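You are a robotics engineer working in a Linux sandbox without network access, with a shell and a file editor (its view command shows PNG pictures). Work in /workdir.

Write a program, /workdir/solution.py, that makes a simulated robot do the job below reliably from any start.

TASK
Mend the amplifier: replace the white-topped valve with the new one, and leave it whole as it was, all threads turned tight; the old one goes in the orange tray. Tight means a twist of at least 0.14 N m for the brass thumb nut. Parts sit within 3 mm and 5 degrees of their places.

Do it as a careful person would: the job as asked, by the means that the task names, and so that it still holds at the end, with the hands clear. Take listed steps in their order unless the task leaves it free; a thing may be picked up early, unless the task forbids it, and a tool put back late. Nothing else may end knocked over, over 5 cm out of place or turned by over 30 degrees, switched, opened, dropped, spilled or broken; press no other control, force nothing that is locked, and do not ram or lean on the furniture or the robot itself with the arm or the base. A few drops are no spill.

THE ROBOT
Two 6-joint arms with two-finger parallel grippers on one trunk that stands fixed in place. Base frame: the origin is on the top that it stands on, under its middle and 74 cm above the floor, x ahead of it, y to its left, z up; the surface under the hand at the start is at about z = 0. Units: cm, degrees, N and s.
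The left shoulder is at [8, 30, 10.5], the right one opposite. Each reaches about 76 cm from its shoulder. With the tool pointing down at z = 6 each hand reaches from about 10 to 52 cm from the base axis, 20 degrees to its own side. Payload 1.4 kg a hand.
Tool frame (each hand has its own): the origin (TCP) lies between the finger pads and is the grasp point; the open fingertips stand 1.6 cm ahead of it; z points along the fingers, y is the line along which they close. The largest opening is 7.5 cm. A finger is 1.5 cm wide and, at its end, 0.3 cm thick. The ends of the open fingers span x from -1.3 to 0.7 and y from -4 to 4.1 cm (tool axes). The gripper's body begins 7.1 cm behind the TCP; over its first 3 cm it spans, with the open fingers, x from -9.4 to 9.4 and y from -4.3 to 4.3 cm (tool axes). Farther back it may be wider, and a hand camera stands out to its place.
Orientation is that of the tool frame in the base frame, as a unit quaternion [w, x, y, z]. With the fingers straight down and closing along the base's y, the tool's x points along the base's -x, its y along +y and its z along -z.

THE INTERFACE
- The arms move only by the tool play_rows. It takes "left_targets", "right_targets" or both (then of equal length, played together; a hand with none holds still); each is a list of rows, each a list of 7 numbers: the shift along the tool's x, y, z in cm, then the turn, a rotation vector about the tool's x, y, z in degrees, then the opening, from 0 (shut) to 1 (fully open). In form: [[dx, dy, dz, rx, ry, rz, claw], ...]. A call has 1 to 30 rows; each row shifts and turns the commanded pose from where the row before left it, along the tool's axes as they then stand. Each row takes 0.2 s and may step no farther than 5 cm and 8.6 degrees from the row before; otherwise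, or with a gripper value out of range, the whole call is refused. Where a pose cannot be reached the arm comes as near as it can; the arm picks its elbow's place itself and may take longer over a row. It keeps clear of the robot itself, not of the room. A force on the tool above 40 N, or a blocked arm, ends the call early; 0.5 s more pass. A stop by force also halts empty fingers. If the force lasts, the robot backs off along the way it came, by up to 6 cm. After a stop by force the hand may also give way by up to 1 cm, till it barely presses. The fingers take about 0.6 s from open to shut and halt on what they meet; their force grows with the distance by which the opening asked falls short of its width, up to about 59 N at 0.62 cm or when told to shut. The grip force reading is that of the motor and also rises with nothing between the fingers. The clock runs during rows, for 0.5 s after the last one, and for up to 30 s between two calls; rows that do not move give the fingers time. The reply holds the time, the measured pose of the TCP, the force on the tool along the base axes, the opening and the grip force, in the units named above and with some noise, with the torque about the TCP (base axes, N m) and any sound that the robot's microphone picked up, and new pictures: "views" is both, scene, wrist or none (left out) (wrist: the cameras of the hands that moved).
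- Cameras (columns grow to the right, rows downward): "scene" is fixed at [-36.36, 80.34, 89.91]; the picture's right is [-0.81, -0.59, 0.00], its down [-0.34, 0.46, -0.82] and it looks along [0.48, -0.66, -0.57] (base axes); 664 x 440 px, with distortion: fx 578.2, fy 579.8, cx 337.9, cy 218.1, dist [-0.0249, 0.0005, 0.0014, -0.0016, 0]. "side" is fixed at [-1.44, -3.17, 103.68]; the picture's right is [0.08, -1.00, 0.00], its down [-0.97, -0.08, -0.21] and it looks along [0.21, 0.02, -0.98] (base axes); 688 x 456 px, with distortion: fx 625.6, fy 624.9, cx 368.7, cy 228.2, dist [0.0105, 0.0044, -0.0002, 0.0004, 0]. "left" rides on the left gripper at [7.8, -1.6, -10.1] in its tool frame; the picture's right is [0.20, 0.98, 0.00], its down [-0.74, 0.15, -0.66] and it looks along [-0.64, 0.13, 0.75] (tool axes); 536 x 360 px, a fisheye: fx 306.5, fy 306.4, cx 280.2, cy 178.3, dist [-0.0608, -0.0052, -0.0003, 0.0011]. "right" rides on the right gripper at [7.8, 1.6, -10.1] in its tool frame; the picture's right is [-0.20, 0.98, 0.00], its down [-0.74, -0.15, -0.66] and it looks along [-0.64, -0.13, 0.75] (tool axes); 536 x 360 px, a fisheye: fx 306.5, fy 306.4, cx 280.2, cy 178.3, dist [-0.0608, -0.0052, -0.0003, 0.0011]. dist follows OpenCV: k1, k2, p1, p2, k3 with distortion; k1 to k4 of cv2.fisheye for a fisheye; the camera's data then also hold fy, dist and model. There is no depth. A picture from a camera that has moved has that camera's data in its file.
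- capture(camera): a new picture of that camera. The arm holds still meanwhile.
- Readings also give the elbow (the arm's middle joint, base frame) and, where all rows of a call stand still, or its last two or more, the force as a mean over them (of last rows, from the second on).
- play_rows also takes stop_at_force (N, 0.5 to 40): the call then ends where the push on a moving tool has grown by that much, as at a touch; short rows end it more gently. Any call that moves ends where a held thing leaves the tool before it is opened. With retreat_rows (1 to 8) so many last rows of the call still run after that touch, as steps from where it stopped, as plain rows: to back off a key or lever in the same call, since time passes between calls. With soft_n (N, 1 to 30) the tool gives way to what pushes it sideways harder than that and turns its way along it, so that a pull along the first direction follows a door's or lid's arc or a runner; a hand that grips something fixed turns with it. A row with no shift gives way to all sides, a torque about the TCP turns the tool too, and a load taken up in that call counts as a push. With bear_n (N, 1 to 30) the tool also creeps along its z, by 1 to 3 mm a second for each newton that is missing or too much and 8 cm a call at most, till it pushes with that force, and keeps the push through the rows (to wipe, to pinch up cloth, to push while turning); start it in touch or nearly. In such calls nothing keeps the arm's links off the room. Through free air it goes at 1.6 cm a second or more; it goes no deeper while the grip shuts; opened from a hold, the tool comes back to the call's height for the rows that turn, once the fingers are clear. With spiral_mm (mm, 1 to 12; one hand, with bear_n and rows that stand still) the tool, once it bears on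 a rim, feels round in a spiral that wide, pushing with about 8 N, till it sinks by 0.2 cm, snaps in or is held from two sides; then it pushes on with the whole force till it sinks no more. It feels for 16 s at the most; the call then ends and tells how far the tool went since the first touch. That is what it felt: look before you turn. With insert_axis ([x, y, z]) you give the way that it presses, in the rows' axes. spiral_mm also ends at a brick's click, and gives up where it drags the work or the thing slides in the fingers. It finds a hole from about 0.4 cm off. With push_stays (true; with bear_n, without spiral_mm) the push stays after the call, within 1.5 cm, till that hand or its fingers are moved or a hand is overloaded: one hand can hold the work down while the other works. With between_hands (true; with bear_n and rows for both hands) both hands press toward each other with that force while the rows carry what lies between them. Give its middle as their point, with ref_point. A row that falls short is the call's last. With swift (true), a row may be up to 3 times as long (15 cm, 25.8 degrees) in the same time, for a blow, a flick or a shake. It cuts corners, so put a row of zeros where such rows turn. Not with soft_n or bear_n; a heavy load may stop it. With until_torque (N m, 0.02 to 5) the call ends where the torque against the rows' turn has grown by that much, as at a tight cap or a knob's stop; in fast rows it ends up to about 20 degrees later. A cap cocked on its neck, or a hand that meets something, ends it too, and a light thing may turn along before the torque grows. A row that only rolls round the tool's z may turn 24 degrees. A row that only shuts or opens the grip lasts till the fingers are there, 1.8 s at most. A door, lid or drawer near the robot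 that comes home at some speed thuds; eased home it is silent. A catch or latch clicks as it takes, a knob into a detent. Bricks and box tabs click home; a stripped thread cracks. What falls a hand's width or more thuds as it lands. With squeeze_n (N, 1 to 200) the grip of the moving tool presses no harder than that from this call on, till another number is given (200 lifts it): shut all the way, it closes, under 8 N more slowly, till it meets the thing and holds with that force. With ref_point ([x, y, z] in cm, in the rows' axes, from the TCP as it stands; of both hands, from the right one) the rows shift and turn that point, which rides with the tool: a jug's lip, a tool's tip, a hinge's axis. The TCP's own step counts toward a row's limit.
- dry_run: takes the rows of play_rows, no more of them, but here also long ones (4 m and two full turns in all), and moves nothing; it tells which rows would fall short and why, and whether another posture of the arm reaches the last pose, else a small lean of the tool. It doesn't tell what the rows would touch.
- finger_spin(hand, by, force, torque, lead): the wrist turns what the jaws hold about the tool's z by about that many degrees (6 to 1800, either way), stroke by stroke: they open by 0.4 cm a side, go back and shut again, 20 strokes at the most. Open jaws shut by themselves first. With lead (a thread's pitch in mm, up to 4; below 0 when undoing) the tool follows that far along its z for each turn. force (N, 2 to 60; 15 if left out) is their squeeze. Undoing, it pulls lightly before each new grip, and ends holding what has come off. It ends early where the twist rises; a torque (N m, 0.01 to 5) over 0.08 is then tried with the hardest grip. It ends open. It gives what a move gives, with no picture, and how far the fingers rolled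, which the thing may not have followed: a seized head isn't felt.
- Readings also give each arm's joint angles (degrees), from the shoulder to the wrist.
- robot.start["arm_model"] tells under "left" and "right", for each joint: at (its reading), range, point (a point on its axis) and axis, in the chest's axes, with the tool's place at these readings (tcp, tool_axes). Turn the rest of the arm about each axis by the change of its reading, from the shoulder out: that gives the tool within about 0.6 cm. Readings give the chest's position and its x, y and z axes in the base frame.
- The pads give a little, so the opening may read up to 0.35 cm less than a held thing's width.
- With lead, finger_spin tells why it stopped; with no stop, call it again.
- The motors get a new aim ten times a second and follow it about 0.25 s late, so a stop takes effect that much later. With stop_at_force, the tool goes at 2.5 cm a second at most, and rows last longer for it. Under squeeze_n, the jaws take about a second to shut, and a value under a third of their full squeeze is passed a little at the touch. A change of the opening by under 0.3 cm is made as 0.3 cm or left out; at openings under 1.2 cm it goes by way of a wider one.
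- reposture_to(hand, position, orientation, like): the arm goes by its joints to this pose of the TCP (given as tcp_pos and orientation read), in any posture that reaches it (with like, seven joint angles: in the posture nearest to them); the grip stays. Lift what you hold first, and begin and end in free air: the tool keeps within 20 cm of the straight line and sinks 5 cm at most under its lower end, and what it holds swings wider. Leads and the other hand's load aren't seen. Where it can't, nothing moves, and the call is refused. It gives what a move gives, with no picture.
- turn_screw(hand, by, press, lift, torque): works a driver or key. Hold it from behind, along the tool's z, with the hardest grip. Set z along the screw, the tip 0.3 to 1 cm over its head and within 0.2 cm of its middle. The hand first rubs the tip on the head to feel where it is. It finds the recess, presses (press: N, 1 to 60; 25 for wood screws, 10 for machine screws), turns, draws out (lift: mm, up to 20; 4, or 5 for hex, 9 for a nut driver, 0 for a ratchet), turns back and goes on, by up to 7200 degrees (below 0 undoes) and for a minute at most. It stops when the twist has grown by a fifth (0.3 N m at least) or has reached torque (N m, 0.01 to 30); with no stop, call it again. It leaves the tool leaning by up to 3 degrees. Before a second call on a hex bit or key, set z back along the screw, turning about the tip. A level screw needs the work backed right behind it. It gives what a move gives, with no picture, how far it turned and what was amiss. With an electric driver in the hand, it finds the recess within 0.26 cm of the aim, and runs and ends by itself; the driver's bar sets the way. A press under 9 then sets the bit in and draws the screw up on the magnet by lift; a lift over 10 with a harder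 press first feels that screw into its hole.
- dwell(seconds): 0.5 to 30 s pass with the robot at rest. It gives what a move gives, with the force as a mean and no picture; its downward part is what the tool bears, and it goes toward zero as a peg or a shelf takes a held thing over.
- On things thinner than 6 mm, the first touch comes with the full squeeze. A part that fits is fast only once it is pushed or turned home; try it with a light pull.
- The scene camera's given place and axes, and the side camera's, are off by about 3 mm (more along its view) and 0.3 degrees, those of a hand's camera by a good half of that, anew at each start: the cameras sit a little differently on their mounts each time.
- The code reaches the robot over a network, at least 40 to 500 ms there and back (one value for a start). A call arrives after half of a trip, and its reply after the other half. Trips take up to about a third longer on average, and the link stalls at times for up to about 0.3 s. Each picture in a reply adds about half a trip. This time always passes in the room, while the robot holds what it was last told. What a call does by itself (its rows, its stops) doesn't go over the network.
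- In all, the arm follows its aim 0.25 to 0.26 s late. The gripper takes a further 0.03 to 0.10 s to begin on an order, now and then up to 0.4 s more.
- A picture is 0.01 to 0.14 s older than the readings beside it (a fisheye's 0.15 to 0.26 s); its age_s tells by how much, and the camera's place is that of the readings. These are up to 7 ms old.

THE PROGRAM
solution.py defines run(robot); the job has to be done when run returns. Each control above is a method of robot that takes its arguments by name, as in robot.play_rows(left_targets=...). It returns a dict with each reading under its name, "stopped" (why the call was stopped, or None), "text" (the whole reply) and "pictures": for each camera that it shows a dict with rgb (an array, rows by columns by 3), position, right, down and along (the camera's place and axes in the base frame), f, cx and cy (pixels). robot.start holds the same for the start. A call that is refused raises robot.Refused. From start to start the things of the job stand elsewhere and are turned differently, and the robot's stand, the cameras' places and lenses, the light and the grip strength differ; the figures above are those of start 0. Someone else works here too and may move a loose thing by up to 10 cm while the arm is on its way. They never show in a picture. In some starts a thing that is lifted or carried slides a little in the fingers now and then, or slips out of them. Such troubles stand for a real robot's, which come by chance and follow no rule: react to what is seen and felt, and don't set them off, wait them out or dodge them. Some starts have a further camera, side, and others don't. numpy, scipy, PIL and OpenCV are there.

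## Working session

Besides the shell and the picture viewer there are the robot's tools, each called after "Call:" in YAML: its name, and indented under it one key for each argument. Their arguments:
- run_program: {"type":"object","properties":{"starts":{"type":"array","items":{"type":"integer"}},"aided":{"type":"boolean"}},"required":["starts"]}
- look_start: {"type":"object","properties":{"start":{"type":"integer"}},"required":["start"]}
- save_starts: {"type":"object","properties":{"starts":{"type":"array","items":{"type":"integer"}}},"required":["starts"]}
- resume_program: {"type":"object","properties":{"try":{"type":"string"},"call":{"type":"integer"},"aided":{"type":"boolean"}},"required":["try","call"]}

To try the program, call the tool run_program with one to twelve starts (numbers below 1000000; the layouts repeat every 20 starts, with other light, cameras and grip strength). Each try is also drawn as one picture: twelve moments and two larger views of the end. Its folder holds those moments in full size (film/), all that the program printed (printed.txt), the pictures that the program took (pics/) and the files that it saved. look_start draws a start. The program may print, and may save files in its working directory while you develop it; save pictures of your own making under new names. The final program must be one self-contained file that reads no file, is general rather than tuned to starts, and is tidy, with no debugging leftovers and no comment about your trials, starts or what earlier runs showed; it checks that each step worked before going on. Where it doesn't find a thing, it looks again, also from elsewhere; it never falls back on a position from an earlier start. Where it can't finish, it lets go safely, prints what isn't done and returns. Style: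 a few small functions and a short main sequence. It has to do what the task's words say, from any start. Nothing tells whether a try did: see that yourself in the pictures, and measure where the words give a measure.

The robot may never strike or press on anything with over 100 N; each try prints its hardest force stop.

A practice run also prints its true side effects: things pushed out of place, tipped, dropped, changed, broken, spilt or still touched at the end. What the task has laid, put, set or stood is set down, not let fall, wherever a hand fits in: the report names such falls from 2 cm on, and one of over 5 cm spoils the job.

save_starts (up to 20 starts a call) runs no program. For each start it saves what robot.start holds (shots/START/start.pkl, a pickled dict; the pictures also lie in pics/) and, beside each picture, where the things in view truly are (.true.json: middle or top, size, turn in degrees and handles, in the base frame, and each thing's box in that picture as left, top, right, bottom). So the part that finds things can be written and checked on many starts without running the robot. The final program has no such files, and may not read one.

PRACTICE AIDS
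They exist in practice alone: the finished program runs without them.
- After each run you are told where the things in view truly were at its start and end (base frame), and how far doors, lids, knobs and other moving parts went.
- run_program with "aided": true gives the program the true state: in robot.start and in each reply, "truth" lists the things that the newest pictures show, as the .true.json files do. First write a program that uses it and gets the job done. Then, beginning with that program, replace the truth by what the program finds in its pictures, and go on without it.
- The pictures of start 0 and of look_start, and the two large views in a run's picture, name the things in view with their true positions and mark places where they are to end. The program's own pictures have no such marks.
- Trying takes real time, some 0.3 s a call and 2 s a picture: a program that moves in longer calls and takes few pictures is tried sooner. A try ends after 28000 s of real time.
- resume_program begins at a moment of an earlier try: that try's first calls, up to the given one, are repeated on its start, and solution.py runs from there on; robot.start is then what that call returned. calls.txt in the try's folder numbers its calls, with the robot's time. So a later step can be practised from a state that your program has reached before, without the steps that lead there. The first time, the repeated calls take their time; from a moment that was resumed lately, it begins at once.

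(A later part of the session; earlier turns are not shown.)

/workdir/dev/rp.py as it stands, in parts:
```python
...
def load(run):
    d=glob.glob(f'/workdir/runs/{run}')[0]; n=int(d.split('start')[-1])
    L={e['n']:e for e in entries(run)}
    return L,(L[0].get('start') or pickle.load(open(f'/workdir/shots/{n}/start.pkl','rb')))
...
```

```bash
cd /workdir; cat src/g_world.py src/h_find.py
```

```text
# ---------------------------------------------------------------- the room

PAD = np.array([-0.2, 0.0, 1.0])
AROUND = np.arange(0, 360, 15)
NUT_GRIP = np.array([0.0, 0.0, 0.95])
FLAT = np.array([1.0, 1.0, 0.0, 0.0, 0.0, 8.0])
IN_FINGERS = np.array([0.025, 0.01, 0.06, 0.3, 1.0, 0.7])


def grips_at(point, yaws, tilts):
    """Tool poses from above with the pads at a point, the camera towards each yaw and lowered by each tilt."""
    return np.array([pose(point, UP * yaw) @ pose(r=(180, 0, 0)) @ pose(r=(0, -tilt, 0)) @ pose(-PAD)
                     for tilt in tilts for yaw in yaws])


def lying(radius, middle):
    """The pose of a round thing on its side."""
    return pose(UP * radius, (0, 90, 0)) @ pose(UP * -middle)


class World:
    """The robot, its last reading and what is known of the things around it.

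    A thing has `rests`, the poses in which it can lie on the table. One that is handled also has `grips`, its `width`
    between the fingers, the `lift` that frees it, the `ends` at which it is fitted and `balls` that fill it.
    """

    def __init__(self, robot):
        self.robot, self.reading, self.belief = robot, dict(robot.start), Belief()
        self.things, self.rng = [], np.random.default_rng(0)
        self.amplifier = self.add("amplifier", amplifier_solids(), rests=[pose((0, -3.2, 0))])
        self.tray = self.add("tray", tray_solids(), rests=[turned(angle) for angle in (0, 60, 120)])
        self.holder = self.add("valve holder", holder_solids(), rests=[pose()], round=True)
        along = [grips_at((x, 0, -0.42), (0, 180), range(-30, 41, 5)) for x in (0, -6, 6)]
        self.guard = self.add("guard", guard_solids(), rests=[pose(UP * GUARD_DEPTH)], width=5.2, lift=3.3,
                              grips=np.vstack(along), ends=[(x, 0, 0) for x in STUDS],
                              balls=np.array([(x, y, -0.7, 0.7) for x in np.linspace(-10.5, 10.5, 15) for y in (-2, 2)]))
        nut = dict(rests=[pose(), pose(UP * 1.46, (180, 0, 0))] + [turned(a) @ lying(1.03, 0.8) for a in AROUND[::3]],
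                   width=2.1, lift=1.9, grips=grips_at(NUT_GRIP, AROUND, range(-180, 180, 9)), ends=[UP * 0],
                   balls=np.array([(0, 0, 0.75, 1.1)]), round=True)
        self.nuts = [self.add("thumb nut", nut_solids(), stud=x, **nut) for x in STUDS]
        across = [grips_at(UP * z, AROUND, sign * np.arange(60, 140, 15)) for z in (3, 5.2, 7.3) for sign in (-1, 1)]
        valve = dict(rests=[turned(a) @ lying(1.47, 5.2) for a in (0, 180)], width=2.9, lift=3.6, ends=[UP * 0], keyed=True,
                     grips=np.vstack([grips_at(UP * 7.3, AROUND, range(4, 47, 6)), *across]),
                     balls=np.array([(0, 0, 0.9, 1)] + [(0, 0, z, 1.5) for z in (2.4, 3.8, 5.2, 6.7, 8.1)]))
        self.valves = [self.add("valve", valve_solids("glass"), seat=pose((x, 0, SEAT_Z), UP * -90), **valve) for x in SOCKETS]
        self.new, self.old = self.add("new valve", valve_solids("getter"), **valve), None
        self.arms = [Arm(self, "left"), Arm(self, "right")]
        self.hands = [arm.hand for arm in self.arms]
        self.cameras = [Thing(name, [], self.belief) for name in ("scene", "side") if name in robot.start["pictures"]]
        for camera in self.cameras:
            camera.put(camera_pose(robot.start["pictures"][camera.name]), [0.25, 0.25, 0.5, 0.25, 0.25, 0.25])
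        self.heights = np.full(GRID[::2, ::2, 0].shape, TALLEST)
        self.clutter = np.full((1, 1, 1), 50.0)

    def add(self, name, solids, **traits):
        self.things.append(Thing(name, solids, self.belief, **traits))
        return self.things[-1]

    def call(self, control, **arguments):
        reply = getattr(self.robot, control)(**arguments)
        self.reading.update(reply)
        for arm in self.arms:
            arm.update()
        self.trace(control, arguments, reply)  # DEV
        for arm in self.arms:
            arm.check_hold()
        return reply

    def other(self, arm):
        return self.arms[arm is self.arms[0]]

    def placed(self):
        return [thing for thing in self.things if thing.local is not None]

    def scene(self):
        return self.placed() + self.hands

    def assembly(self):
        return [thing for thing in self.placed() if self.amplifier in (thing, thing.parent)]

    def view(self, camera, picture=None):
        picture = picture or self.call("capture", camera=camera.name)["pictures"][camera.name]
        balls = [arm.limbs() if camera is arm.camera else arm.filled()[20:] for arm in self.arms]
        return View(picture, camera, np.vstack([MAST, *balls]) * [1, 1, 1, 0.9])

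    def match(self, view, things):
        """Fit things to a view. Returns those that it shows, with the share of outline found; others change nothing.

        A held thing needs a smaller share, since the fingers feel that it is there.
        """
        things, saved = list(dict.fromkeys(things)), self.belief.save()
        while things:
            shares, lengths = np.transpose(fit(view, things, self.scene(), self.belief))
            self.note(view, things, shares, lengths)  # DEV
            surplus = shares + (lengths < 10) - [0.25 if thing.parent in self.arms else 0.42 for thing in things]
            if surplus.min() > 0:
                view.eye = view.camera.pose()
                return {thing: share for thing, share, length in zip(things, shares, lengths) if length >= 10}
            self.belief.restore(saved)
            things.pop(surplus.argmin())
        return {}

    def doubt(self, thing, much):
        """Allow for a thing having slid in the fingers or on the table."""
        if thing.parent in self.arms:
            thing.loosen(IN_FINGERS * much, thing.parent.tool() @ pose(PAD))
        else:
            (thing.parent or thing).loosen(FLAT * 0.04 * much, pose(thing.middle()))

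    def confirm(self, arm, thing):
        """Look at a thing again, together with the amplifier. Returns all that was seen."""
        view, trials = self.view(arm.camera), []
        for loose in {self.amplifier, self.guard} & set(self.assembly()):
            loose.loosen(FLAT * 0.015)
        saved = self.belief.save()
        for much in (0.3, 9):
            self.belief.restore(saved)
            self.doubt(thing, much)
            seen = self.match(view, self.assembly() + [thing])
            trials.append((seen.get(thing, 0) - 0.015 * much, seen, self.belief.save()))
            if trials[0][0] > 0.85:
                break
        _, seen, saved = max(trials, key=lambda trial: trial[0])
        self.belief.restore(saved)
        if thing not in seen:
            raise Failed(f"the {thing.name} is not where it was")
        return seen

    def chart(self, views):
        """Map all that is neither bare table nor a known thing as clutter."""
        for view in views:
            self.heights = carve(self.heights, view)
        self.heights[self.distance(GRID[::2, ::2] + UP * 1.5, clutter=False) < 1.5] = 0
        free = np.arange(45) >= ndimage.grey_opening(self.heights, 2)[..., None]
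        self.clutter = ndimage.distance_transform_edt(free) - 0.5

    def distance(self, points, ignore=(), clutter=True):
        """How far points are from the things and the clutter."""
        flat = points.reshape(-1, 3)
        least = ndimage.map_coordinates(self.clutter, (flat - GRID[0, 0]).T, order=1, mode="nearest") + 50 * (not clutter)
        for thing in self.placed():
            if thing not in ignore:
                local = apply(inv(thing.pose()), flat)
                close = np.flatnonzero(np.einsum("ij,ij->i", local, local) < (norm(thing.corners()).max() + 7) ** 2)
                for solid in (s for s in thing.solids if s.hard and len(close)):
                    near = close[norm(local[close] - solid.centre) < solid.radius + 7]
                    least[near] = np.minimum(least[near], solid.distance(local[near]))
        return least.reshape(points.shape[:-1])


# ---------------------------------------------------------------- finding things

SPOTS = np.array([(36, 22, 0), (20, 20, 0), (40, 4, 0), (20, -20, 0), (36, -22, 0), (40, -4, 0), (10, 0, 0), (28, 38, 0), (28, -38, 0)])


def viewpoint(arm, target, distance, direction, count=15000):
    """The best posture for looking at a point from about this distance and direction, and a score for it."""
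    world, eyes = arm.world, random_poses(arm.world.rng, count)
    spot, far = unit(world.rng.uniform((-0.3, -0.3, 1), (0.3, -0.15, 1), (count, 3))), world.rng.uniform(1, 1.5, count)
    along = np.einsum("nij,nj->ni", eyes[:, :3, :3], spot)
    eyes[:, :3, 3] = target - along * far[:, None] * distance
    T = eyes @ inv(arm.camera.relative())
    q = np.nan_to_num(arm.solve(T))
    score = 5 * along @ unit(direction) - 2 * far - spot[:, 0] ** 2 - norm(q - arm.joints) / 600 - 9 * (arm.chain.room(q) < 6)
    k = np.argsort(-score)[:700]
    sight = world.distance(target - along[k, None] * np.arange(7, distance, 2)[:, None], clutter=False).min(1)
    cramped = (arm.margin(T[k], OPEN) < 2.5) | (apply(T[k], arm.bulk(OPEN)[:, :3])[..., 2].min(1) < 8.5)
    score = score[k] + np.minimum(sight, 3) / 2 - 9 * cramped
    return q[k[score.argmax()]], score.max()


def look_at(world, target, distance, direction=-UP, arms=None):
    """A view of a point with the camera of a free hand, or the nearest to it that can be had."""
    choices = [(*viewpoint(arm, target, distance, direction), arm) for arm in arms or world.arms if not arm.held]
    posture, score, arm = max(choices, key=lambda choice: choice[1])
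    P("  viewpoint", arm.side, target, "%.1f" % score)  # DEV
    if score > 0:
        world.other(arm).travel(REST)
        arm.opening = OPEN
        arm.travel(posture)
    return world.view(arm.camera)


def survey(world, spots, fixed=True):
    """Views of the table by the fixed cameras and from above some spots, for finding things in them."""
    views = []
    for view in itertools.chain(map(world.view, world.cameras * fixed), (look_at(world, spot, 32) for spot in spots)):
        world.match(view, world.assembly())
        view.depth = depth_image(view, world.scene())
        views.append(view)
        world.chart([view])
    return views


def recognise(world, views, thing, poses):
    """Put the thing at the best fitting of some rough poses on the table, of which the first is the likeliest.

    The views are taken one by one. Returns whether they bear it out.
    """
    poses, scores = list(poses), np.zeros(len(poses))
    for count, view in enumerate(views, 1):
        saved = world.belief.save()
        for k, spread in itertools.product(range(len(poses)), (1.3, 0.5, 0.3)):
            thing.put(poses[k])
            thing.loosen(FLAT * spread, pose(thing.middle()))
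            (share, length), = fit(view, [thing], world.scene(), world.belief)
            poses[k] = thing.pose()
            scores[k] += (spread == 0.3) * share * length / (length + 10) * (1.1 if k == 0 else 1)
            world.belief.restore(saved)
        P("recognise", thing.name, scores / count)  # DEV
        thing.put(poses[scores.argmax()])
        thing.loosen(FLAT * 0.3, pose(thing.middle()))
        if scores.max() / count < (0.36 if thing is world.amplifier else 0.48):
            return False
        world.match(view, [thing])
        world.chart([view])
    return True


def identify(world, thing, views):
    """Take a close look at the likely places of a thing until it is found; a nut is looked at from all sides."""
    distance = 19 + norm(np.ptp(thing.corners(), axis=0)) / 2
    directions = [turned(yaw)[:3, 0] * 0.8 - UP for yaw in (0, 120, 240)] if thing in world.nuts else [-UP]
    for place in candidates(views, thing):
        thing.local = None
        close = (look_at(world, place[:3, 3], distance, direction) for direction in directions)
        looks = [[view] for view in views] if thing is world.amplifier else [close]
        if any(recognise(world, look, thing, place @ thing.rests) for look in looks):
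            return True
    thing.local = None
    return False


def find_roll(world, valve):
    """Find how a lying valve is turned about its axis, from three views of its pins."""
    scores, scene = np.zeros(60), [valve, *world.hands]
    for side in (-0.35, 0, 0.35):
        axis, tips = valve.pose()[:3, 2:].T
        view = look_at(world, tips, 22, 0.6 * axis + side * np.cross(UP, axis) - UP)
        world.doubt(valve, 5)
        if not world.match(view, [valve]):
            raise Failed(f"the {valve.name} is not where it was")
        local, saved = valve.relative(), world.belief.save()
        for k in range(60):
            valve.put(local @ turned(6 * k))
            world.doubt(valve, 3)
            fit(view, [valve], scene, world.belief)
            scores[k] += roll_score(view, valve, scene)
            world.belief.restore(saved)
        valve.put(local)
        P("roll", sorted(((round(v), 6 * k) for k, v in enumerate(scores) if v >= max(scores[k - 1], scores[k - 59])), reverse=True)[:4], (inv(valve.pose()) @ view.eye)[:3, 3])  # DEV
    valve.put(local @ turned(6 * scores.argmax()), [0, 0, 0, 0, 0, 4])
    world.doubt(valve, 5)


def locate(world, thing):
    """Look for a thing on the table, first round where it was last."""
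    last = pose(SPOTS[6]) if thing.local is None else thing.pose()
    spots = [last[:3, 3] * [1, 1, 0], *sorted(SPOTS, key=lambda spot: norm(spot - last[:3, 3]))]
    thing.local, thing.parent, views = None, None, []
    for part in (spots[:1], spots[1:4], spots[4:]):
        views += survey(world, part, fixed=not views)
        if identify(world, thing, views):
            if thing is world.guard and thing.pose()[:3, 0] @ last[:3, 0] < 0:
                thing.put(thing.pose() @ turned(180), FLAT * 0.2)
            return
    raise Failed(f"the {thing.name} is nowhere to be seen")


def still_seated(world, thing):
    """Whether a look from one of two sides shows the thing in its place on the amplifier."""
    ways = world.amplifier.pose()[:3, 1] * [[0.6], [-0.6]] - UP
    return any(thing in world.match(look_at(world, thing.middle(), 23, way), world.assembly()) for way in ways)


def white_in_tray(world):
    """Whether a look into the tray shows the white top of the old valve."""
    view = look_at(world, world.tray.middle(), 27)
    world.doubt(world.tray, 10)
    if not world.match(view, [world.tray]):
        raise Failed("the tray is not where it was")
    inside = apply(world.tray.pose(), np.mgrid[-3.5:3.6:0.25, -5.5:5.6:0.25, 2.5:3].reshape(3, -1).T)
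    brightness, redness, _, depth = view.probe(np.dstack([view.tones, depth_image(view, world.hands)]), inside)[0].T
    area = np.sum((redness < 0.2) & (brightness > np.median(brightness)) & (depth > 20)) * 0.25 ** 2
    P("white area", area)  # DEV
    return area > 2.5


def find_amplifier(world):
    """Find the amplifier with the fixed cameras, swinging the arms aside where they hide it."""
    parts = {thing: thing.relative() for thing in world.assembly()[1:]}
    for swing in (0, -30, 25):
        for thing in (world.amplifier, *parts):
            thing.local = None
        for arm in world.arms:
            arm.travel(REST + np.eye(6)[0] * swing)
        if identify(world, world.amplifier, survey(world, [])):
            for thing, place in parts.items():
                thing.put(place, FLAT * 0.02, world.amplifier)
            return
    raise Failed("the amplifier is nowhere to be seen")


def calibrate(world, arm):
    """Learn the errors of an arm from views of the amplifier."""
    inward = -np.sign(arm.chain.points[0, 1])
    views = ((0.5, 0.5 * inward, -1), (0, 0, -1), (-0.4, 0.5 * inward, -1))
    found = [world.match(look_at(world, world.amplifier.middle(), 29, direction, [arm]), world.assembly()) for direction in views]
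    if sum(world.amplifier in seen for seen in found) < 2:
        raise Failed(f"the {arm.side} camera does not see the amplifier")


def look_round(world):
    find_amplifier(world)
    world.guard.put(pose(UP * GUARD_Z), FLAT * 0.03, world.amplifier)
    for nut in world.nuts:
        nut.put(pose((nut.stud, 0, GUARD_Z)), FLAT * 0.02, world.amplifier)
    for valve in world.valves:
        valve.put(valve.seat, parent=world.amplifier)
    for arm in world.arms[::-1]:
        calibrate(world, arm)
    views = survey(world, SPOTS[:6])
    identify(world, world.holder, views)
    for thing in (world.new, world.tray):
        if not identify(world, thing, views):
            locate(world, thing)


def wake(world):
    """Learn the cameras' colours and mounts from the first pictures, and draw the hands back and up."""
    for camera in world.cameras + [arm.camera for arm in world.arms]:
        picture = world.robot.start["pictures"][camera.name]
        camera.cast = colour_cast(world.view(camera, picture))
        if camera.parent:
            world.match(world.view(camera, picture), [camera.parent.hand])
        else:
            world.heights = carve(world.heights, world.view(camera, picture))
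    for arm in world.arms:
        arm.slide(pose((-8, 0, 2)) @ arm.tool(), 2)
        arm.travel(REST)
```

```bash
cd /workdir; cat src/b_shapes.py; cat dev/t2.py dev/rp.py dev/calls.py dev/lg.sh dev/show.py
```

```text
# ---------------------------------------------------------------- models of the things

COLOURS = {"table": (165, 150, 125), "maroon": (100, 55, 58), "black": (58, 58, 57), "metal": (165, 165, 165),
           "white": (175, 173, 165), "brass": (170, 130, 30), "wood": (160, 112, 68), "orange": (185, 78, 22),
           "brown": (48, 36, 32), "glass": (110, 102, 88), "getter": (45, 44, 46), "hole": (70, 60, 58),
           "bore": (75, 52, 26), "ivory": (175, 173, 165)}
SHINY = ["metal", "getter"]


class Solid:
    """A convex piece of a thing. Only a `seen` one gives outlines, only a `hard` one is an obstacle."""

    def __init__(self, points, colour, seen=True, hard=True):
        points = np.asarray(points, float)
        hull = ConvexHull(points)
        self.planes, face = np.unique(hull.equations.round(5) + 0.0, axis=0, return_inverse=True)
        face = face.ravel()
        edges = [(*np.delete(hull.simplices[i], k), face[i], face[j])
                 for i, row in enumerate(hull.neighbors) for k, j in enumerate(row) if face[i] < face[j]]
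        self.ends, self.faces = points[np.array(edges)[:, :2]], np.array(edges)[:, 2:]
        self.centre = points.mean(0)
        self.radius = norm(points - self.centre).max()
        self.points, self.colour, self.seen, self.hard = points, colour, seen, hard

    def outline(self, eye, spacing):
        """Points on the silhouette and the direction of the edge at each."""
        facing = (self.planes @ [*eye, 1] > 0)[self.faces]
        a, b = self.ends[facing[:, 0] != facing[:, 1]].transpose(1, 0, 2)
        reach = np.cumsum(norm(b - a))
        if not len(reach):
            return a, a
        n = int(max(6, reach[-1] / spacing))
        at = (np.arange(n) + 0.5) * reach[-1] / n
        k = np.searchsorted(reach, at)
        along = unit(b - a)[k]
        return b[k] - along * (reach[k] - at)[:, None], along

    def depth(self, eye, rays):
        """How far along each ray the solid is met (inf where it is missed)."""
        out = np.full(len(rays), np.inf)
        towards = self.centre - eye
        near = towards @ towards - (rays @ towards) ** 2 < self.radius ** 2
        slope = rays[near] @ self.planes[:, :3].T + 1e-12
        t = -(self.planes @ [*eye, 1]) / slope
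        enter, leave = np.where(slope < 0, t, 0).max(1), np.where(slope > 0, t, np.inf).min(1)
        out[near] = np.where((enter < leave) & (enter > 0), enter, np.inf)
        return out

    def distance(self, points):
        return (points @ self.planes[:, :3].T + self.planes[:, 3]).max(-1)


def box(xs, ys, zs, bevel=0.0):
    corners = np.array(list(itertools.product(xs, ys, zs)), float)
    inward = np.sign(corners.mean(0) - corners) * bevel
    return np.vstack([corners + inward * (1 - axis) for axis in np.eye(3)])


def lathe(profile, x=0.0, y=0.0, sides=20):
    """A round body from (radius, z) pairs."""
    a = np.arange(sides) * 2 * np.pi / sides
    grow = 1 + (np.pi / sides) ** 2 / 3
    return np.vstack([np.c_[x + r * grow * np.cos(a), y + r * grow * np.sin(a), np.full(sides, z)] for r, z in profile])


def rod(radius, low, high, x=0.0, y=0.0, sides=20):
    return lathe([(radius, low), (radius, high)], x, y, sides)


# The amplifier's frame lies on the table under the middle socket: x along the row of valves, y to the back.
# The guard's frame lies on its top, a nut's on its underside, a valve's at its pin tips with x to its mark.
SOCKETS, STUDS = (-5.0, 0.0, 5.0), (-9.7, 9.7)
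SEAT_Z, GUARD_Z, STUD_Z = 4.0, 14.8, 16.0
PIN_LENGTH, GUARD_DEPTH, HOLDER_Z, TRAY_FLOOR = 1.4, 1.4, 3.4, 0.4
PINS = (0.6, 0), (0, 0.8), (-1, 0), (0, -0.8)


def amplifier_solids():
    solids = [Solid(box((-11.45, 11.45), (-3.755, 10.165), (0.49, 5), 0.1), "maroon"),
              Solid(rod(1.28, 5, 9.12, 0, 7.67, 12), "metal", seen=False),
              Solid(rod(1.28, 9.12, 9.13, 0, 7.67), "metal", hard=False),
              Solid(box((7.6, 9.8), (-5.7, -3.8), (1.6, 3.8)), "black", seen=False)]
    for x in (-6, 6):
        solids.append(Solid(box((x - 2.94, x + 2.94), (5.35, 9.65), (4.8, 9.93), 0.2), "black"))
    for x in STUDS:
        solids += [Solid(rod(0.59, 5, 14.6, x, 0, 12), "metal"), Solid(rod(0.25, 14.6, STUD_Z, x, 0, 10), "metal")]
    for x in SOCKETS:
        solids += [Solid(rod(1.78, 5, 5.39, x), "ivory", hard=False),
                   Solid(box((x - 0.15, x + 0.15), (-2.95, -2.1), (5, 5.02)), "ivory", hard=False)]
        solids += [Solid(rod(0.24, 5.39, 5.4, x + b, -a, 10), "hole", hard=False) for a, b in PINS]
    return solids


def guard_solids():
    solids = [Solid(box((-11, 11), (-2.6, 2.6), (-0.2, 0)), "metal")]
    solids += [Solid(box((-11, 11), (s * 2.6, s * 2.4), (-GUARD_DEPTH, -0.1)), "metal") for s in (-1, 1)]
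    holes = [(1.4 * i, 1.2 * j) for i in range(-5, 6) for j in (-1, 0, 1)] + [(x, 0) for x in STUDS]
    return solids + [Solid(rod(0.335, 0, 0.01, x, y, 10), "hole", hard=False) for x, y in holes]


def nut_solids():
    return [Solid(rod(1.055, 0.4, 1.46), "brass"), Solid(rod(0.6, 0, 0.4), "brass"),
            Solid(rod(0.31, -0.01, 1.47, sides=10), "bore", hard=False)]


def valve_solids(top):
    dome = [(1.42, 6.62)] + [(1.42 * np.cos(a), 8.1 + 1.52 * np.sin(a)) for a in np.radians([0, 20, 40, 60, 82])]
    solids = [Solid(rod(1.485, PIN_LENGTH, 3.8), "brown"), Solid(rod(1.38, 3.8, 6.62, sides=12), "glass", seen=False),
              Solid(lathe(dome, sides=16), top, seen=top != "glass"),
              Solid(box((1.48, 1.52), (-0.125, 0.125), (1.8, 3.2)), "ivory", hard=False)]
    pin = [(0.08, 0), (0.16, 0.2), (0.16, PIN_LENGTH)]
    return solids + [Solid(lathe(pin, x, y, 8), "brass", seen=False, hard=False) for x, y in PINS]


def holder_solids():
    return [Solid(rod(3.4, 0, HOLDER_Z, sides=28), "wood"), Solid(rod(1.58, HOLDER_Z, HOLDER_Z + 0.01), "bore", hard=False)]


def tray_solids():
    rim = np.vstack([lathe([(0.9, 0), (1.05, 2.8)], x, y, 16) for x in (-3.2, 3.2) for y in (-5.2, 5.2)])
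    rim = np.vstack([rim, box((-3.8, 3.8), (-5.8, 5.8), (0, 2.8))])
    walls = [rim[rim @ outward > 0.99] for s in (-1, 1) for outward in ((s / 3.8, 0, 0), (0, s / 5.8, 0))]
    return [Solid(points, "orange") for points in walls + [box((-3.8, 3.8), (-5.8, 5.8), (0, TRAY_FLOOR))]]


@functools.cache
def hand_solids(width):
    tip = [(0.55, 0, 1.57), (0.55, 0.31, 1.57), (-0.7, 0, 1.55), (-0.7, 0.25, 1.55)]
    waist = [(0.555, 0.1, -1.08), (0.555, 0.76, -1.08), (-2.93, 0.065, -1.08), (-2.93, 0.5, -1.08)]
    root = [(0.555, 0.3, -5), (0.555, 2.38, -5), (-5.35, 0.275, -3.6), (-5.35, 1, -3.6)]
    heel = [(1, 0.3, -7), (1, 2.7, -7), (1, 2.7, -5.2), (-7, 0.3, -7), (-7, 0.3, -4.8), (-7, 2.5, -7)]
    fingers = [Solid((np.array(points) + [0, width / 2, 0]) * [1, s, 1], "black", seen)
               for points, seen in ((tip + waist, True), (waist + root, True), (root + heel, False)) for s in (-1, 1)]
    return fingers + [Solid(box((-9.4, 1.2), (-6, 6), (-9.3, -6.3)), "black", seen=False)]


def hand_balls(width, camera_y):
    """Balls (x, y, z, radius) that fill a hand, in the tool frame."""
    finger = [(0.4, 1.45, 0.2), (-0.7, 1.45, 0.2), (0.4, 0.3, 0.35), (-1.1, 0.3, 0.35), (0.3, -1.2, 0.5), (-1.9, -1.2, 0.5),
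              (0, -2.7, 0.8), (-2.9, -2.7, 0.8), (-0.3, -4.3, 1.2), (-4.5, -4.5, 1.1), (-0.4, -6, 1.45), (-3, -6, 1.45),
              (-6.3, -5.8, 1.3), (-8.5, -6.3, 1.3)]
    balls = [(x, s * (width / 2 + r), z, r) for x, z, r in finger for s in (-1, 1)]
    balls += [(x, y, -8.4, 1.7) for x in (-8, -4.4, -0.7) for y in (-3, 0, 3)]
    balls += [(-4.4, 0, z, 3.3) for z in (-11.5, -15, -18.5)] + [(-8.3, 0, -10.3, 1.5)]
    return np.array(balls + [(x, camera_y * x / 8, -12.3, 1.1) for x in (1.5, 3.5, 5.5)] + [(8.7, camera_y, -11.5, 2.3)])


from rp import *
def tests(run):
    L,st=load(run)
    class R: start=st
    w=World(R); out=[]; cur=None; lastfit=None
    for n,e in L.items():
        if not n: continue
        a=e['args']; r=e['reply']
        if 'fits' in e:
            lastfit=e
            if out and 'after' not in out[-1]: out[-1]['after']=yaw(e,out[-1]['c'])
        if a.get('squeeze_n')==45:
            s='left' if 'left_targets' in a else 'right'; restore(w,lastfit['fits'][-1]['state']); arm=w.arms[s=='right']
            nut=min(w.nuts,key=lambda t:norm(t.middle()-arm.tool()[:3,3])); c=nut.middle()
            cur=dict(n=n,s=s,c=c,h=nut.relative()[2,3]-14.8,before=yaw(lastfit,c),steps=[]); out.append(cur)
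        elif 'squeeze_n' in a: cur=None
        if cur:
            q=arm.chain.solve(tool_pose(r,s)); T=arm.tool(q); F=np.array(r[s+'_force']); M=r[s+'_moment']+np.cross(T[:3,3]-c,F)/100
            cur['steps'].append(dict(q=q,T=T,F=F,M=M,g=r[s+'_grasp_force'],w=r[s+'_gripper_width'],off=apply(inv(T),c)))
    return out
def yaw(e,c):
    t=[x for x in e['reply']['truth'] if x['name']=='brass thumb nut' and 'centre' in x and norm(x['centre']-c)<2]
    return t[0]['yaw'] if t else np.nan
if __name__=='__main__':
  for run,sl in (('020_start17',slice(-2,None)),('020_start23',slice(0,2)),('020_start18',slice(3,16)),('020_start10',slice(0,16))):
    print(run)
    for t in tests(run)[sl]:
        S=t['steps']; print(t['n'],t['s'][0],'h%.2f'%t['h'],'yaw',t['before'],'g',S[0]['g'],'Mz',' '.join('%d'%(100*s['M'][2]) for s in S),'| Fy',' '.join('%d'%(s['F']@s['T'][:3,1]) for s in S[:6]),'| turned %.0f'%rotvec(S[-1]['T']@inv(S[0]['T']))[2])
"""helpers to replay logged looks offline"""
from lib import *
import os
def run(robot): pass
_cwd=os.getcwd(); os.makedirs('/tmp/rp',exist_ok=True); os.chdir('/tmp/rp')
exec(open('/workdir/dev/hooks.py').read()); os.chdir(_cwd)
def load(run):
    d=glob.glob(f'/workdir/runs/{run}')[0]; n=int(d.split('start')[-1])
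    L={e['n']:e for e in entries(run)}
    return L,(L[0].get('start') or pickle.load(open(f'/workdir/shots/{n}/start.pkl','rb')))
def world_at(L,start,n,k=-1):
    class R: pass
    m=n
    while 'fits' not in L[m]: m-=1
    R.start=start; w=World(R); e=L[n]; _restore(w,L[m]['fits'][k]['state']); w.chart([])
    for i in range(m+1,n+1):
        w.reading.update(L[i]['reply'])
        for a in w.arms: a.update()
    if not e['reply'].get('pictures'): return w,None,None
    name,p=list(e['reply']['pictures'].items())[0]
    cam=[c for c in w.cameras+[a.camera for a in w.arms] if c.name==name][0]
    return w,cam.parent,w.view(cam,p)
restore=_restore
def before(L,st,n):
    """the world just before the fits of look n, with a robot that replays that look"""
    m=n-1
    while 'fits' not in L[m]: m-=1
    class R: start=st
    w=World(R); _restore(w,L[m]['fits'][-1]['state']); w.chart([])
    for i in range(m+1,n):
        w.reading.update(L[i]['reply'])
        for a in w.arms: a.update()
    R.capture=lambda camera: L[n]['reply']; R.Refused=KeyError
    def note(w,view,things,sh,ln):
        w.lastview=view; print('   ',' '.join('%s %.2f/%d'%(t.name.split()[-1][:5],*x) for t,*x in zip(things,sh,ln) if x[1]))
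    World.note=note; World.trace=lambda *a:None
    return w,[a for a in w.arms if a.side==L[n]['args']['camera']][0]
"""calls.py run lo hi [truthname]"""
from rp import *
L,st=load(sys.argv[1])
for n in range(int(sys.argv[2]),int(sys.argv[3])+1):
    e=L[n]; r=e['reply']; a=e['args']; s=a.get('hand') or a.get('camera') or ('left' if 'left_targets' in a else 'right'); rows=a.get(s+'_targets',[])
    tr=[(x['centre'],x['yaw'],x['tilt']) for x in r.get('truth',[]) if x['name'] in sys.argv[4:] and 'centre' in x] or ''
    if e['control']=='capture': print(n,'look',s); continue
    print(n,r['time'],s[0],len(rows),r.get(s+'_tcp_pos'),'w',r.get(s+'_gripper_width'),'g',r.get(s+'_grasp_force'),'F',r.get(s+'_force'),tr)
# lg.sh run from-pattern [n] : log without looks
grep -v " look \|viewpoint\|^roll\|^  File\|^    [ a-z_~^]*[~^(]" /workdir/runs/$1/log.txt | sed -n "/$2/,\$p" | head -${3:-60} | cut -c1-${4:-170} | sed 's/  */ /g'
"""show.py run cols scale crop|- call numbers... (suffix r: raw)"""
from lib import *
L={e['n']:e for e in entries(sys.argv[1])}
crop=None if sys.argv[4]=='-' else eval(sys.argv[4]); ims=[]
for n in sys.argv[5:]:
    e=L[int(n.rstrip('r'))]; p=list(e['reply']['pictures'].values())[0]; f=e.get('fits',[dict(uv=[],good=[])])[-1]
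    ims.append(draw(p['rgb'],[] if n.endswith('r') else f['uv'],f['good'],float(sys.argv[3]),crop))
mont(ims,int(sys.argv[2]),labels=sys.argv[5:])
```

```bash
cd /workdir/dev; timeout 500 python3 t2.py 2>&1 | cut -c1-170 | head -45
```

```text
020_start17
663 l h0.01 yaw -106.0 g 41.4 Mz -8 6 15 19 35 21 | Fy -6 2 3 2 0 3 | turned -13
779 r h0.16 yaw 9.0 g 41.3 Mz 0 2 9 | Fy -1 4 2 | turned -5
020_start23
675 l h0.14 yaw 26.0 g 41.1 Mz -9 14 5 8 | Fy 3 -3 0 -1 | turned -8
802 r h0.17 yaw -68.0 g 42.8 Mz 9 3 9 8 11 | Fy -4 0 2 1 0 | turned -12
020_start18
675 r h0.15 yaw -30.0 g 40.9 Mz -11 10 11 6 8 | Fy -2 3 5 7 2 | turned -12
687 r h0.07 yaw 90.0 g 41.0 Mz -3 4 3 11 8 | Fy 0 4 1 4 4 | turned -12
698 r h-0.01 yaw -149.0 g 41.3 Mz 3 12 10 11 15 | Fy -4 3 6 3 4 | turned -12
709 r h-0.02 yaw -171.0 g 42.0 Mz -1 33 38 26 31 23 24 15 | Fy -2 9 0 4 1 9 | turned -20
724 r h-0.02 yaw -176.0 g 41.4 Mz -2 32 36 36 28 25 23 21 | Fy -4 0 3 6 4 4 | turned -20
740 r h-0.04 yaw 180.0 g 41.1 Mz 8 25 31 39 34 27 30 27 20 16 | Fy 1 4 4 4 3 4 | turned -26
757 r h-0.04 yaw 178.0 g 41.7 Mz 0 21 24 34 33 30 26 23 23 | Fy -1 3 4 4 5 5 | turned -23
774 r h-0.05 yaw 176.0 g 41.5 Mz -2 18 36 33 45 42 27 30 25 25 | Fy 0 7 1 5 6 1 | turned -26
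791 r h-0.09 yaw 174.0 g 41.1 Mz 2 18 32 23 40 46 39 40 26 25 19 | Fy -1 4 0 3 6 3 | turned -29
809 r h-0.08 yaw 173.0 g 41.5 Mz -8 14 28 26 31 32 38 34 37 25 23 15 | Fy -3 3 3 6 4 3 | turned -32
828 r h-0.04 yaw 171.0 g 42.0 Mz -7 21 18 23 29 | Fy -4 4 2 4 3 | turned -10
839 r h-0.08 yaw 171.0 g 41.8 Mz -2 16 19 31 28 | Fy 1 4 3 7 4 | turned -10
850 r h-0.05 yaw 170.0 g 41.5 Mz -6 21 16 23 30 | Fy 0 4 3 3 4 | turned -10
020_start10
517 l h0.16 yaw 46.0 g 42.4 Mz -11 8 10 11 8 | Fy -4 1 5 1 4 | turned -12
528 l h0.12 yaw 3.0 g 41.7 Mz -2 28 27 31 37 12 26 9 | Fy 0 2 1 3 0 0 | turned -20
542 l h0.10 yaw -5.0 g 41.6 Mz -9 30 35 42 32 | Fy -4 3 3 0 2 | turned -10
553 l h0.09 yaw -7.0 g 41.5 Mz -4 30 29 51 26 29 41 28 27 | Fy 0 5 4 0 2 2 | turned -22
571 l h0.08 yaw -9.0 g 41.6 Mz -7 20 23 19 35 | Fy 1 4 3 3 4 | turned -9
582 l h0.07 yaw -10.0 g 41.9 Mz 5 7 21 27 29 | Fy -4 0 4 4 4 | turned -10
593 l h0.07 yaw -11.0 g 41.6 Mz -8 20 26 32 47 | Fy -2 2 2 3 2 | turned -10
604 l h0.05 yaw -12.0 g 42.3 Mz 0 17 28 24 18 | Fy -1 3 1 2 0 | turned -10
616 l h0.07 yaw -12.0 g 41.3 Mz -9 26 15 21 27 | Fy 2 0 2 1 4 | turned -10
627 l h0.08 yaw -13.0 g 41.4 Mz -3 12 19 22 24 | Fy -1 3 3 2 2 | turned -10
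638 l h0.05 yaw -13.0 g 41.6 Mz 0 16 19 22 36 | Fy 0 3 3 3 5 | turned -10
649 l h0.04 yaw -14.0 g 41.3 Mz -2 18 18 21 24 | Fy 0 4 1 2 0 | turned -10
660 l h0.03 yaw -14.0 g 41.4 Mz 2 30 13 20 20 | Fy 0 3 1 2 1 | turned -10
671 l h0.05 yaw -14.0 g 42.4 Mz -10 26 22 25 30 | Fy 0 5 5 1 3 | turned -11
682 l h0.05 yaw -15.0 g 42.0 Mz 4 29 23 26 24 | Fy -2 3 2 2 5 | turned -11
693 l h0.05 yaw -15.0 g 41.2 Mz -7 20 17 23 23 | Fy -2 3 1 1 2 | turned -10
```

```bash
cd /workdir/dev; bash lg.sh 020_start14 "put_in_tray 0" 50 230
```

```text
===== put_in_tray 0 t 590.1 call 313
direct valve -5.10 left [ 0.07 -0.26 8.28] tilt 4 [30.3 25.47 1.13] lean 56
pull 0.8 [-0.02 0.12 0.06] [ 0.06 0.24 -0.01] [-2.6 4.4 -7.1]
pull 1.2 [-0.06 0.08 0.1 ] [0.11 0.8 0.07] [ -2.4 6.2 -11.4]
pull 1.6 [0.12 0.13 0.32] [ 0.35 0.87 -0.03] [ -3.8 4.9 -12.9]
 #328 play_rows 613.1 ['heard: pop']
pull 2.0 [ 0.1 -0.04 1.63] [ 0.09 -0.13 0.16] [-0.2 -0.6 -2.7]
direct valve -4.41 left [ 0.06 -0.27 8.26] tilt 4 [30.3 25.47 1.13] lean 56
MISHAP no free way for the left arm [('put_in_tray', 1638), ('carry', 1408), ('travel', 729)]
===== put_in_tray 1 t 614.7 call 330
candidates amplifier [(0.53, 22.5, 5.5, 260), (0.38, 31.0, 5.5, 90), (0.37, 25.0, -3.5, 0), (0.37, 44.5, -47.5, 180)]
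recognise amplifier [0.74]
candidates tray [(0.61, 25.0, 23.5, 270), (0.6, 25.5, 23.5, 90), (0.55, 23.0, 25.0, 180), (0.52, 23.0, 25.0, 0)]
recognise tray [0.96 0.25 0.2 ]
direct valve -4.24 left [ 0.06 -0.27 8.26] tilt 4 [30.45 23.67 1.04] lean 56
MISHAP no free way for the left arm [('put_in_tray', 1638), ('carry', 1408), ('travel', 729)]
===== put_in_tray 2 t 651.6 call 346
candidates amplifier [(0.53, 22.5, 5.5, 260), (0.38, 25.0, -3.5, 0), (0.38, 31.0, 5.5, 90), (0.37, 44.5, -47.5, 180)]
recognise amplifier [0.75]
candidates tray [(0.61, 25.0, 23.5, 270), (0.59, 26.5, 23.5, 90), (0.56, 23.0, 25.0, 180), (0.54, 28.5, 25.0, 180)]
recognise tray [0.53 0.07 0.17]
direct valve -3.56 left [ 0.06 -0.27 8.26] tilt 4 [30.03 25.26 1.11] lean 56
 #362 play_rows 695.9 ['left hand out of reach, approached as far as the arm can: row 6 (row 6: the arm would meet the other arm; short by 1.5 cm and 7.0 degrees)']
MISHAP the left arm was stopped on its way [('put_in_tray', 1638), ('carry', 1408), ('travel', 737)]
===== put_in_tray 3 t 695.9 call 362
 #363 play_rows 696.7 ['right hand out of reach, approached as far as the arm can: row 1 (row 1: the arm would meet the other arm; short by 1.0 cm and 0.0 degrees)']
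candidates amplifier [(0.53, 22.5, 5.5, 260), (0.38, 31.0, 5.5, 90), (0.38, 25.0, -3.5, 0), (0.37, 45.0, -47.5, 180)]
recognise amplifier [0.75]
candidates tray [(0.64, 25.0, 23.5, 270), (0.61, 25.5, 23.5, 90), (0.56, 23.0, 25.0, 180), (0.53, 23.0, 25.0, 0)]
recognise tray [0.94 0.17 0.2 ]
direct valve -4.06 left [ 0.06 -0.27 8.26] tilt 4 [30.04 25.48 1.11] lean 56
MISHAP no free way for the left arm [('put_in_tray', 1638), ('carry', 1408), ('travel', 729)]
===== put_in_tray 4 t 723.6 call 380
candidates amplifier [(0.53, 22.5, 5.5, 260), (0.38, 31.0, 5.5, 90), (0.38, 25.0, -3.5, 0), (0.37, 44.5, -47.5, 180)]
recognise amplifier [0.75]
candidates tray [(0.63, 25.0, 23.5, 270), (0.61, 26.5, 24.0, 90), (0.56, 23.0, 25.0, 180), (0.52, 23.0, 25.0, 0)]
recognise tray [0.68 0.19 0.22]
direct valve -4.23 left [ 0.06 -0.27 8.26] tilt 4 [30.17 25.42 1.11] lean 56
 #397 play_rows 776.7 ['left hand out of reach, approached as far as the arm can: row 25 (row 25: the arm would meet the other arm; short by 1.7 cm and 3.0 degrees)']
MISHAP the left arm was stopped on its way [('put_in_tray', 1638), ('carry', 1408), ('travel', 737)]
===== put_in_tray 5 t 776.7 call 397
candidates amplifier [(0.53, 22.5, 5.5, 260), (0.38, 31.0, 5.5, 90), (0.38, 25.0, -3.5, 0), (0.37, 44.5, -47.5, 190)]
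recognise amplifier [0.75]
candidates tray [(0.6, 25.0, 24.0, 270), (0.59, 26.5, 24.0, 90), (0.53, 23.0, 25.0, 180), (0.36, 22.0, 42.5, 80)]
recognise tray [0.77 0.19 0.13]
direct valve -4.12 left [ 0.06 -0.27 8.26] tilt 4 [30.12 25.53 1.13] lean 56
MISHAP no free way for the left arm [('put_in_tray', 1638), ('carry', 1408), ('travel', 729)]
===== stand_back 0 t 802.4 call 413
direct valve -0.78 left [ 0.06 -0.27 8.26] tilt 4 [40.87 21.85 0.92] lean 70
candidates valve [(0.36, 35.0, 23.0, 140), (0.33, 39.5, 20.5, 340), (0.3, 38.0, -13.0, 0), (0.29, 44.5, -13.5, 180)]
```

```bash
cd /workdir/dev; cat ../src/d_kin.py | head -70; python3 - <<'E' 2>&1 | head -30
from rp import *
L,st=load('020_start14')
for n in (330,361,362,363,397):
    r=L[n]['reply']; print(n,L[n]['control'],r.get('left_tcp_pos'),r.get('left_joint angles'),r.get('left_elbow'),r.get('right_tcp_pos'),r.get('right_joint angles'))
E
```

```text
# ---------------------------------------------------------------- the arms

JOINTS = [0, 1, 3, 4, 5, 6]


class Chain:
    """Kinematics of an arm; all methods take many postures or poses at once."""

    def __init__(self, start, side):
        model = start["arm_model"][side]
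        chest = pose(start["chest position"], np.transpose(start["chest axes"]))
        self.at = np.array(model["at"])[JOINTS]
        self.low, self.high = np.array(model["range"])[JOINTS].T
        self.points = apply(chest, np.array(model["point"])[JOINTS])
        self.axes = unit(np.array(model["axis"])[JOINTS] @ chest[:3, :3].T)
        self.home = chest @ pose(model["tcp"], Rotation.from_matrix(np.transpose(model["tool_axes"])).as_matrix())
        self.twists = np.zeros((6, 4, 4))
        self.twists[:, :3, :3] = np.cross(np.eye(3), self.axes[:, None])
        self.twists[:, :3, 3] = np.cross(self.points, self.axes)
        self.wrist = self.points[5] + self.axes[5] * ((self.points[4] - self.points[5]) @ self.axes[5])

    def turn(self, joint, angle):
        a, twist = np.radians(angle)[..., None, None], self.twists[joint]
        return np.eye(4) + np.sin(a) * twist + (1 - np.cos(a)) * (twist @ twist)

    def links(self, q):
        """The displacement of each link from the posture of the model."""
        turns = self.turn(slice(None), q - self.at)
        return list(itertools.accumulate(np.moveaxis(turns, -3, 0), np.matmul))

    def tool(self, q):
        return self.links(q)[5] @ self.home

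    def solve(self, T):
        """Joint angles for tool poses, whatever the joints' ranges; nan where the arm is too short."""
        p, (swing, pitch, _, _, yaw, roll) = self.points, self.axes
        G = T @ inv(self.home)
        d0 = angle_about(swing, self.wrist - p[0], (G @ [*self.wrist, 1])[..., :3] - p[0])
        G = self.turn(0, -d0) @ G
        pointing, rest = G[..., :3, :3] @ roll, angle_about(yaw, pitch, roll)
        d4 = np.sign(rest) * np.degrees(np.arccos(np.clip(pointing @ pitch, -1, 1))) - rest
        total = angle_about(pitch, self.turn(4, d4)[..., :3, :3] @ roll, pointing)
        hand = self.turn(3, total) @ self.turn(4, d4)
        d5 = angle_about(roll, yaw, (inv(hand) @ G)[..., :3, :3] @ yaw)
        reach = (G @ inv(hand @ self.turn(5, d5)) @ [*p[3], 1])[..., :3] - p[1]
        upper, fore = p[2] - p[1], p[3] - p[2]
        cosine = (norm(reach) ** 2 - upper @ upper - fore @ fore) / (2 * norm(upper) * norm(fore))
        d2 = np.degrees(np.arccos(np.where(np.abs(cosine) < 1, cosine, np.nan))) - angle_about(pitch, upper, fore)
        d1 = angle_about(pitch, upper + self.turn(2, d2)[..., :3, :3] @ fore, reach)
        return self.at + np.stack([d0, d1, d2, total - d1 - d2, d4, d5], -1)

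    def room(self, q):
        """Degrees left to the nearest end of a joint."""
        return np.nan_to_num(np.minimum(q - self.low, self.high - q).min(-1), nan=-99)

    def balls(self, q):
        """Balls that fill the arm from its foot to its wrist; the first seven are the foot and the upper arm."""
        p, links = self.points, self.links(q)
        across = unit(np.cross(p[3] - p[2], self.axes[1]))
        spots = [(0, p[0] - UP * 2, 5.5)] + [(1, p[1] + (p[2] - p[1]) * t, 5 - t * (t < 1)) for t in np.linspace(0, 1, 6)]
        spots += [(2, p[2] + (p[3] - p[2]) * t + across * 6 * (1 - t), 4) for t in np.linspace(0, 1, 6)]
        spots += [(3, self.wrist + unit(p[4] - self.wrist) * 6, 4)]
        centres = np.stack([(links[k] @ [*point, 1])[..., :3] for k, point, _ in spots], -2)
        return centres, np.array([radius for _, _, radius in spots])


330 capture None None None None None
361 capture None None None None None
362 play_rows [31.15, 29.79, 33.03] [-3.6, -18.5, 0.0, 77.6, 77.2, 88.0, 16.2] [-0.4, 29.6, 35.49] [17.57, 20.74, 23.89] [92.0, 34.6, 0.0, 52.0, 65.2, 126.3, -98.8]
363 play_rows [31.16, 29.79, 33.02] [-3.6, -18.5, 0.0, 77.6, 77.2, 88.0, 16.2] [-0.4, 29.6, 35.49] [17.56, 20.74, 23.89] [92.0, 34.6, 0.0, 52.0, 65.2, 126.3, -98.7]
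397 play_rows [24.34, 20.93, 13.29] [57.8, -39.5, 0.0, 138.7, 65.6, 142.3, 113.3] [-1.9, 42.51, 30.89] [22.45, 15.21, 23.76] [52.9, 24.6, 0.0, 69.2, 63.1, 48.3, 110.7]
```

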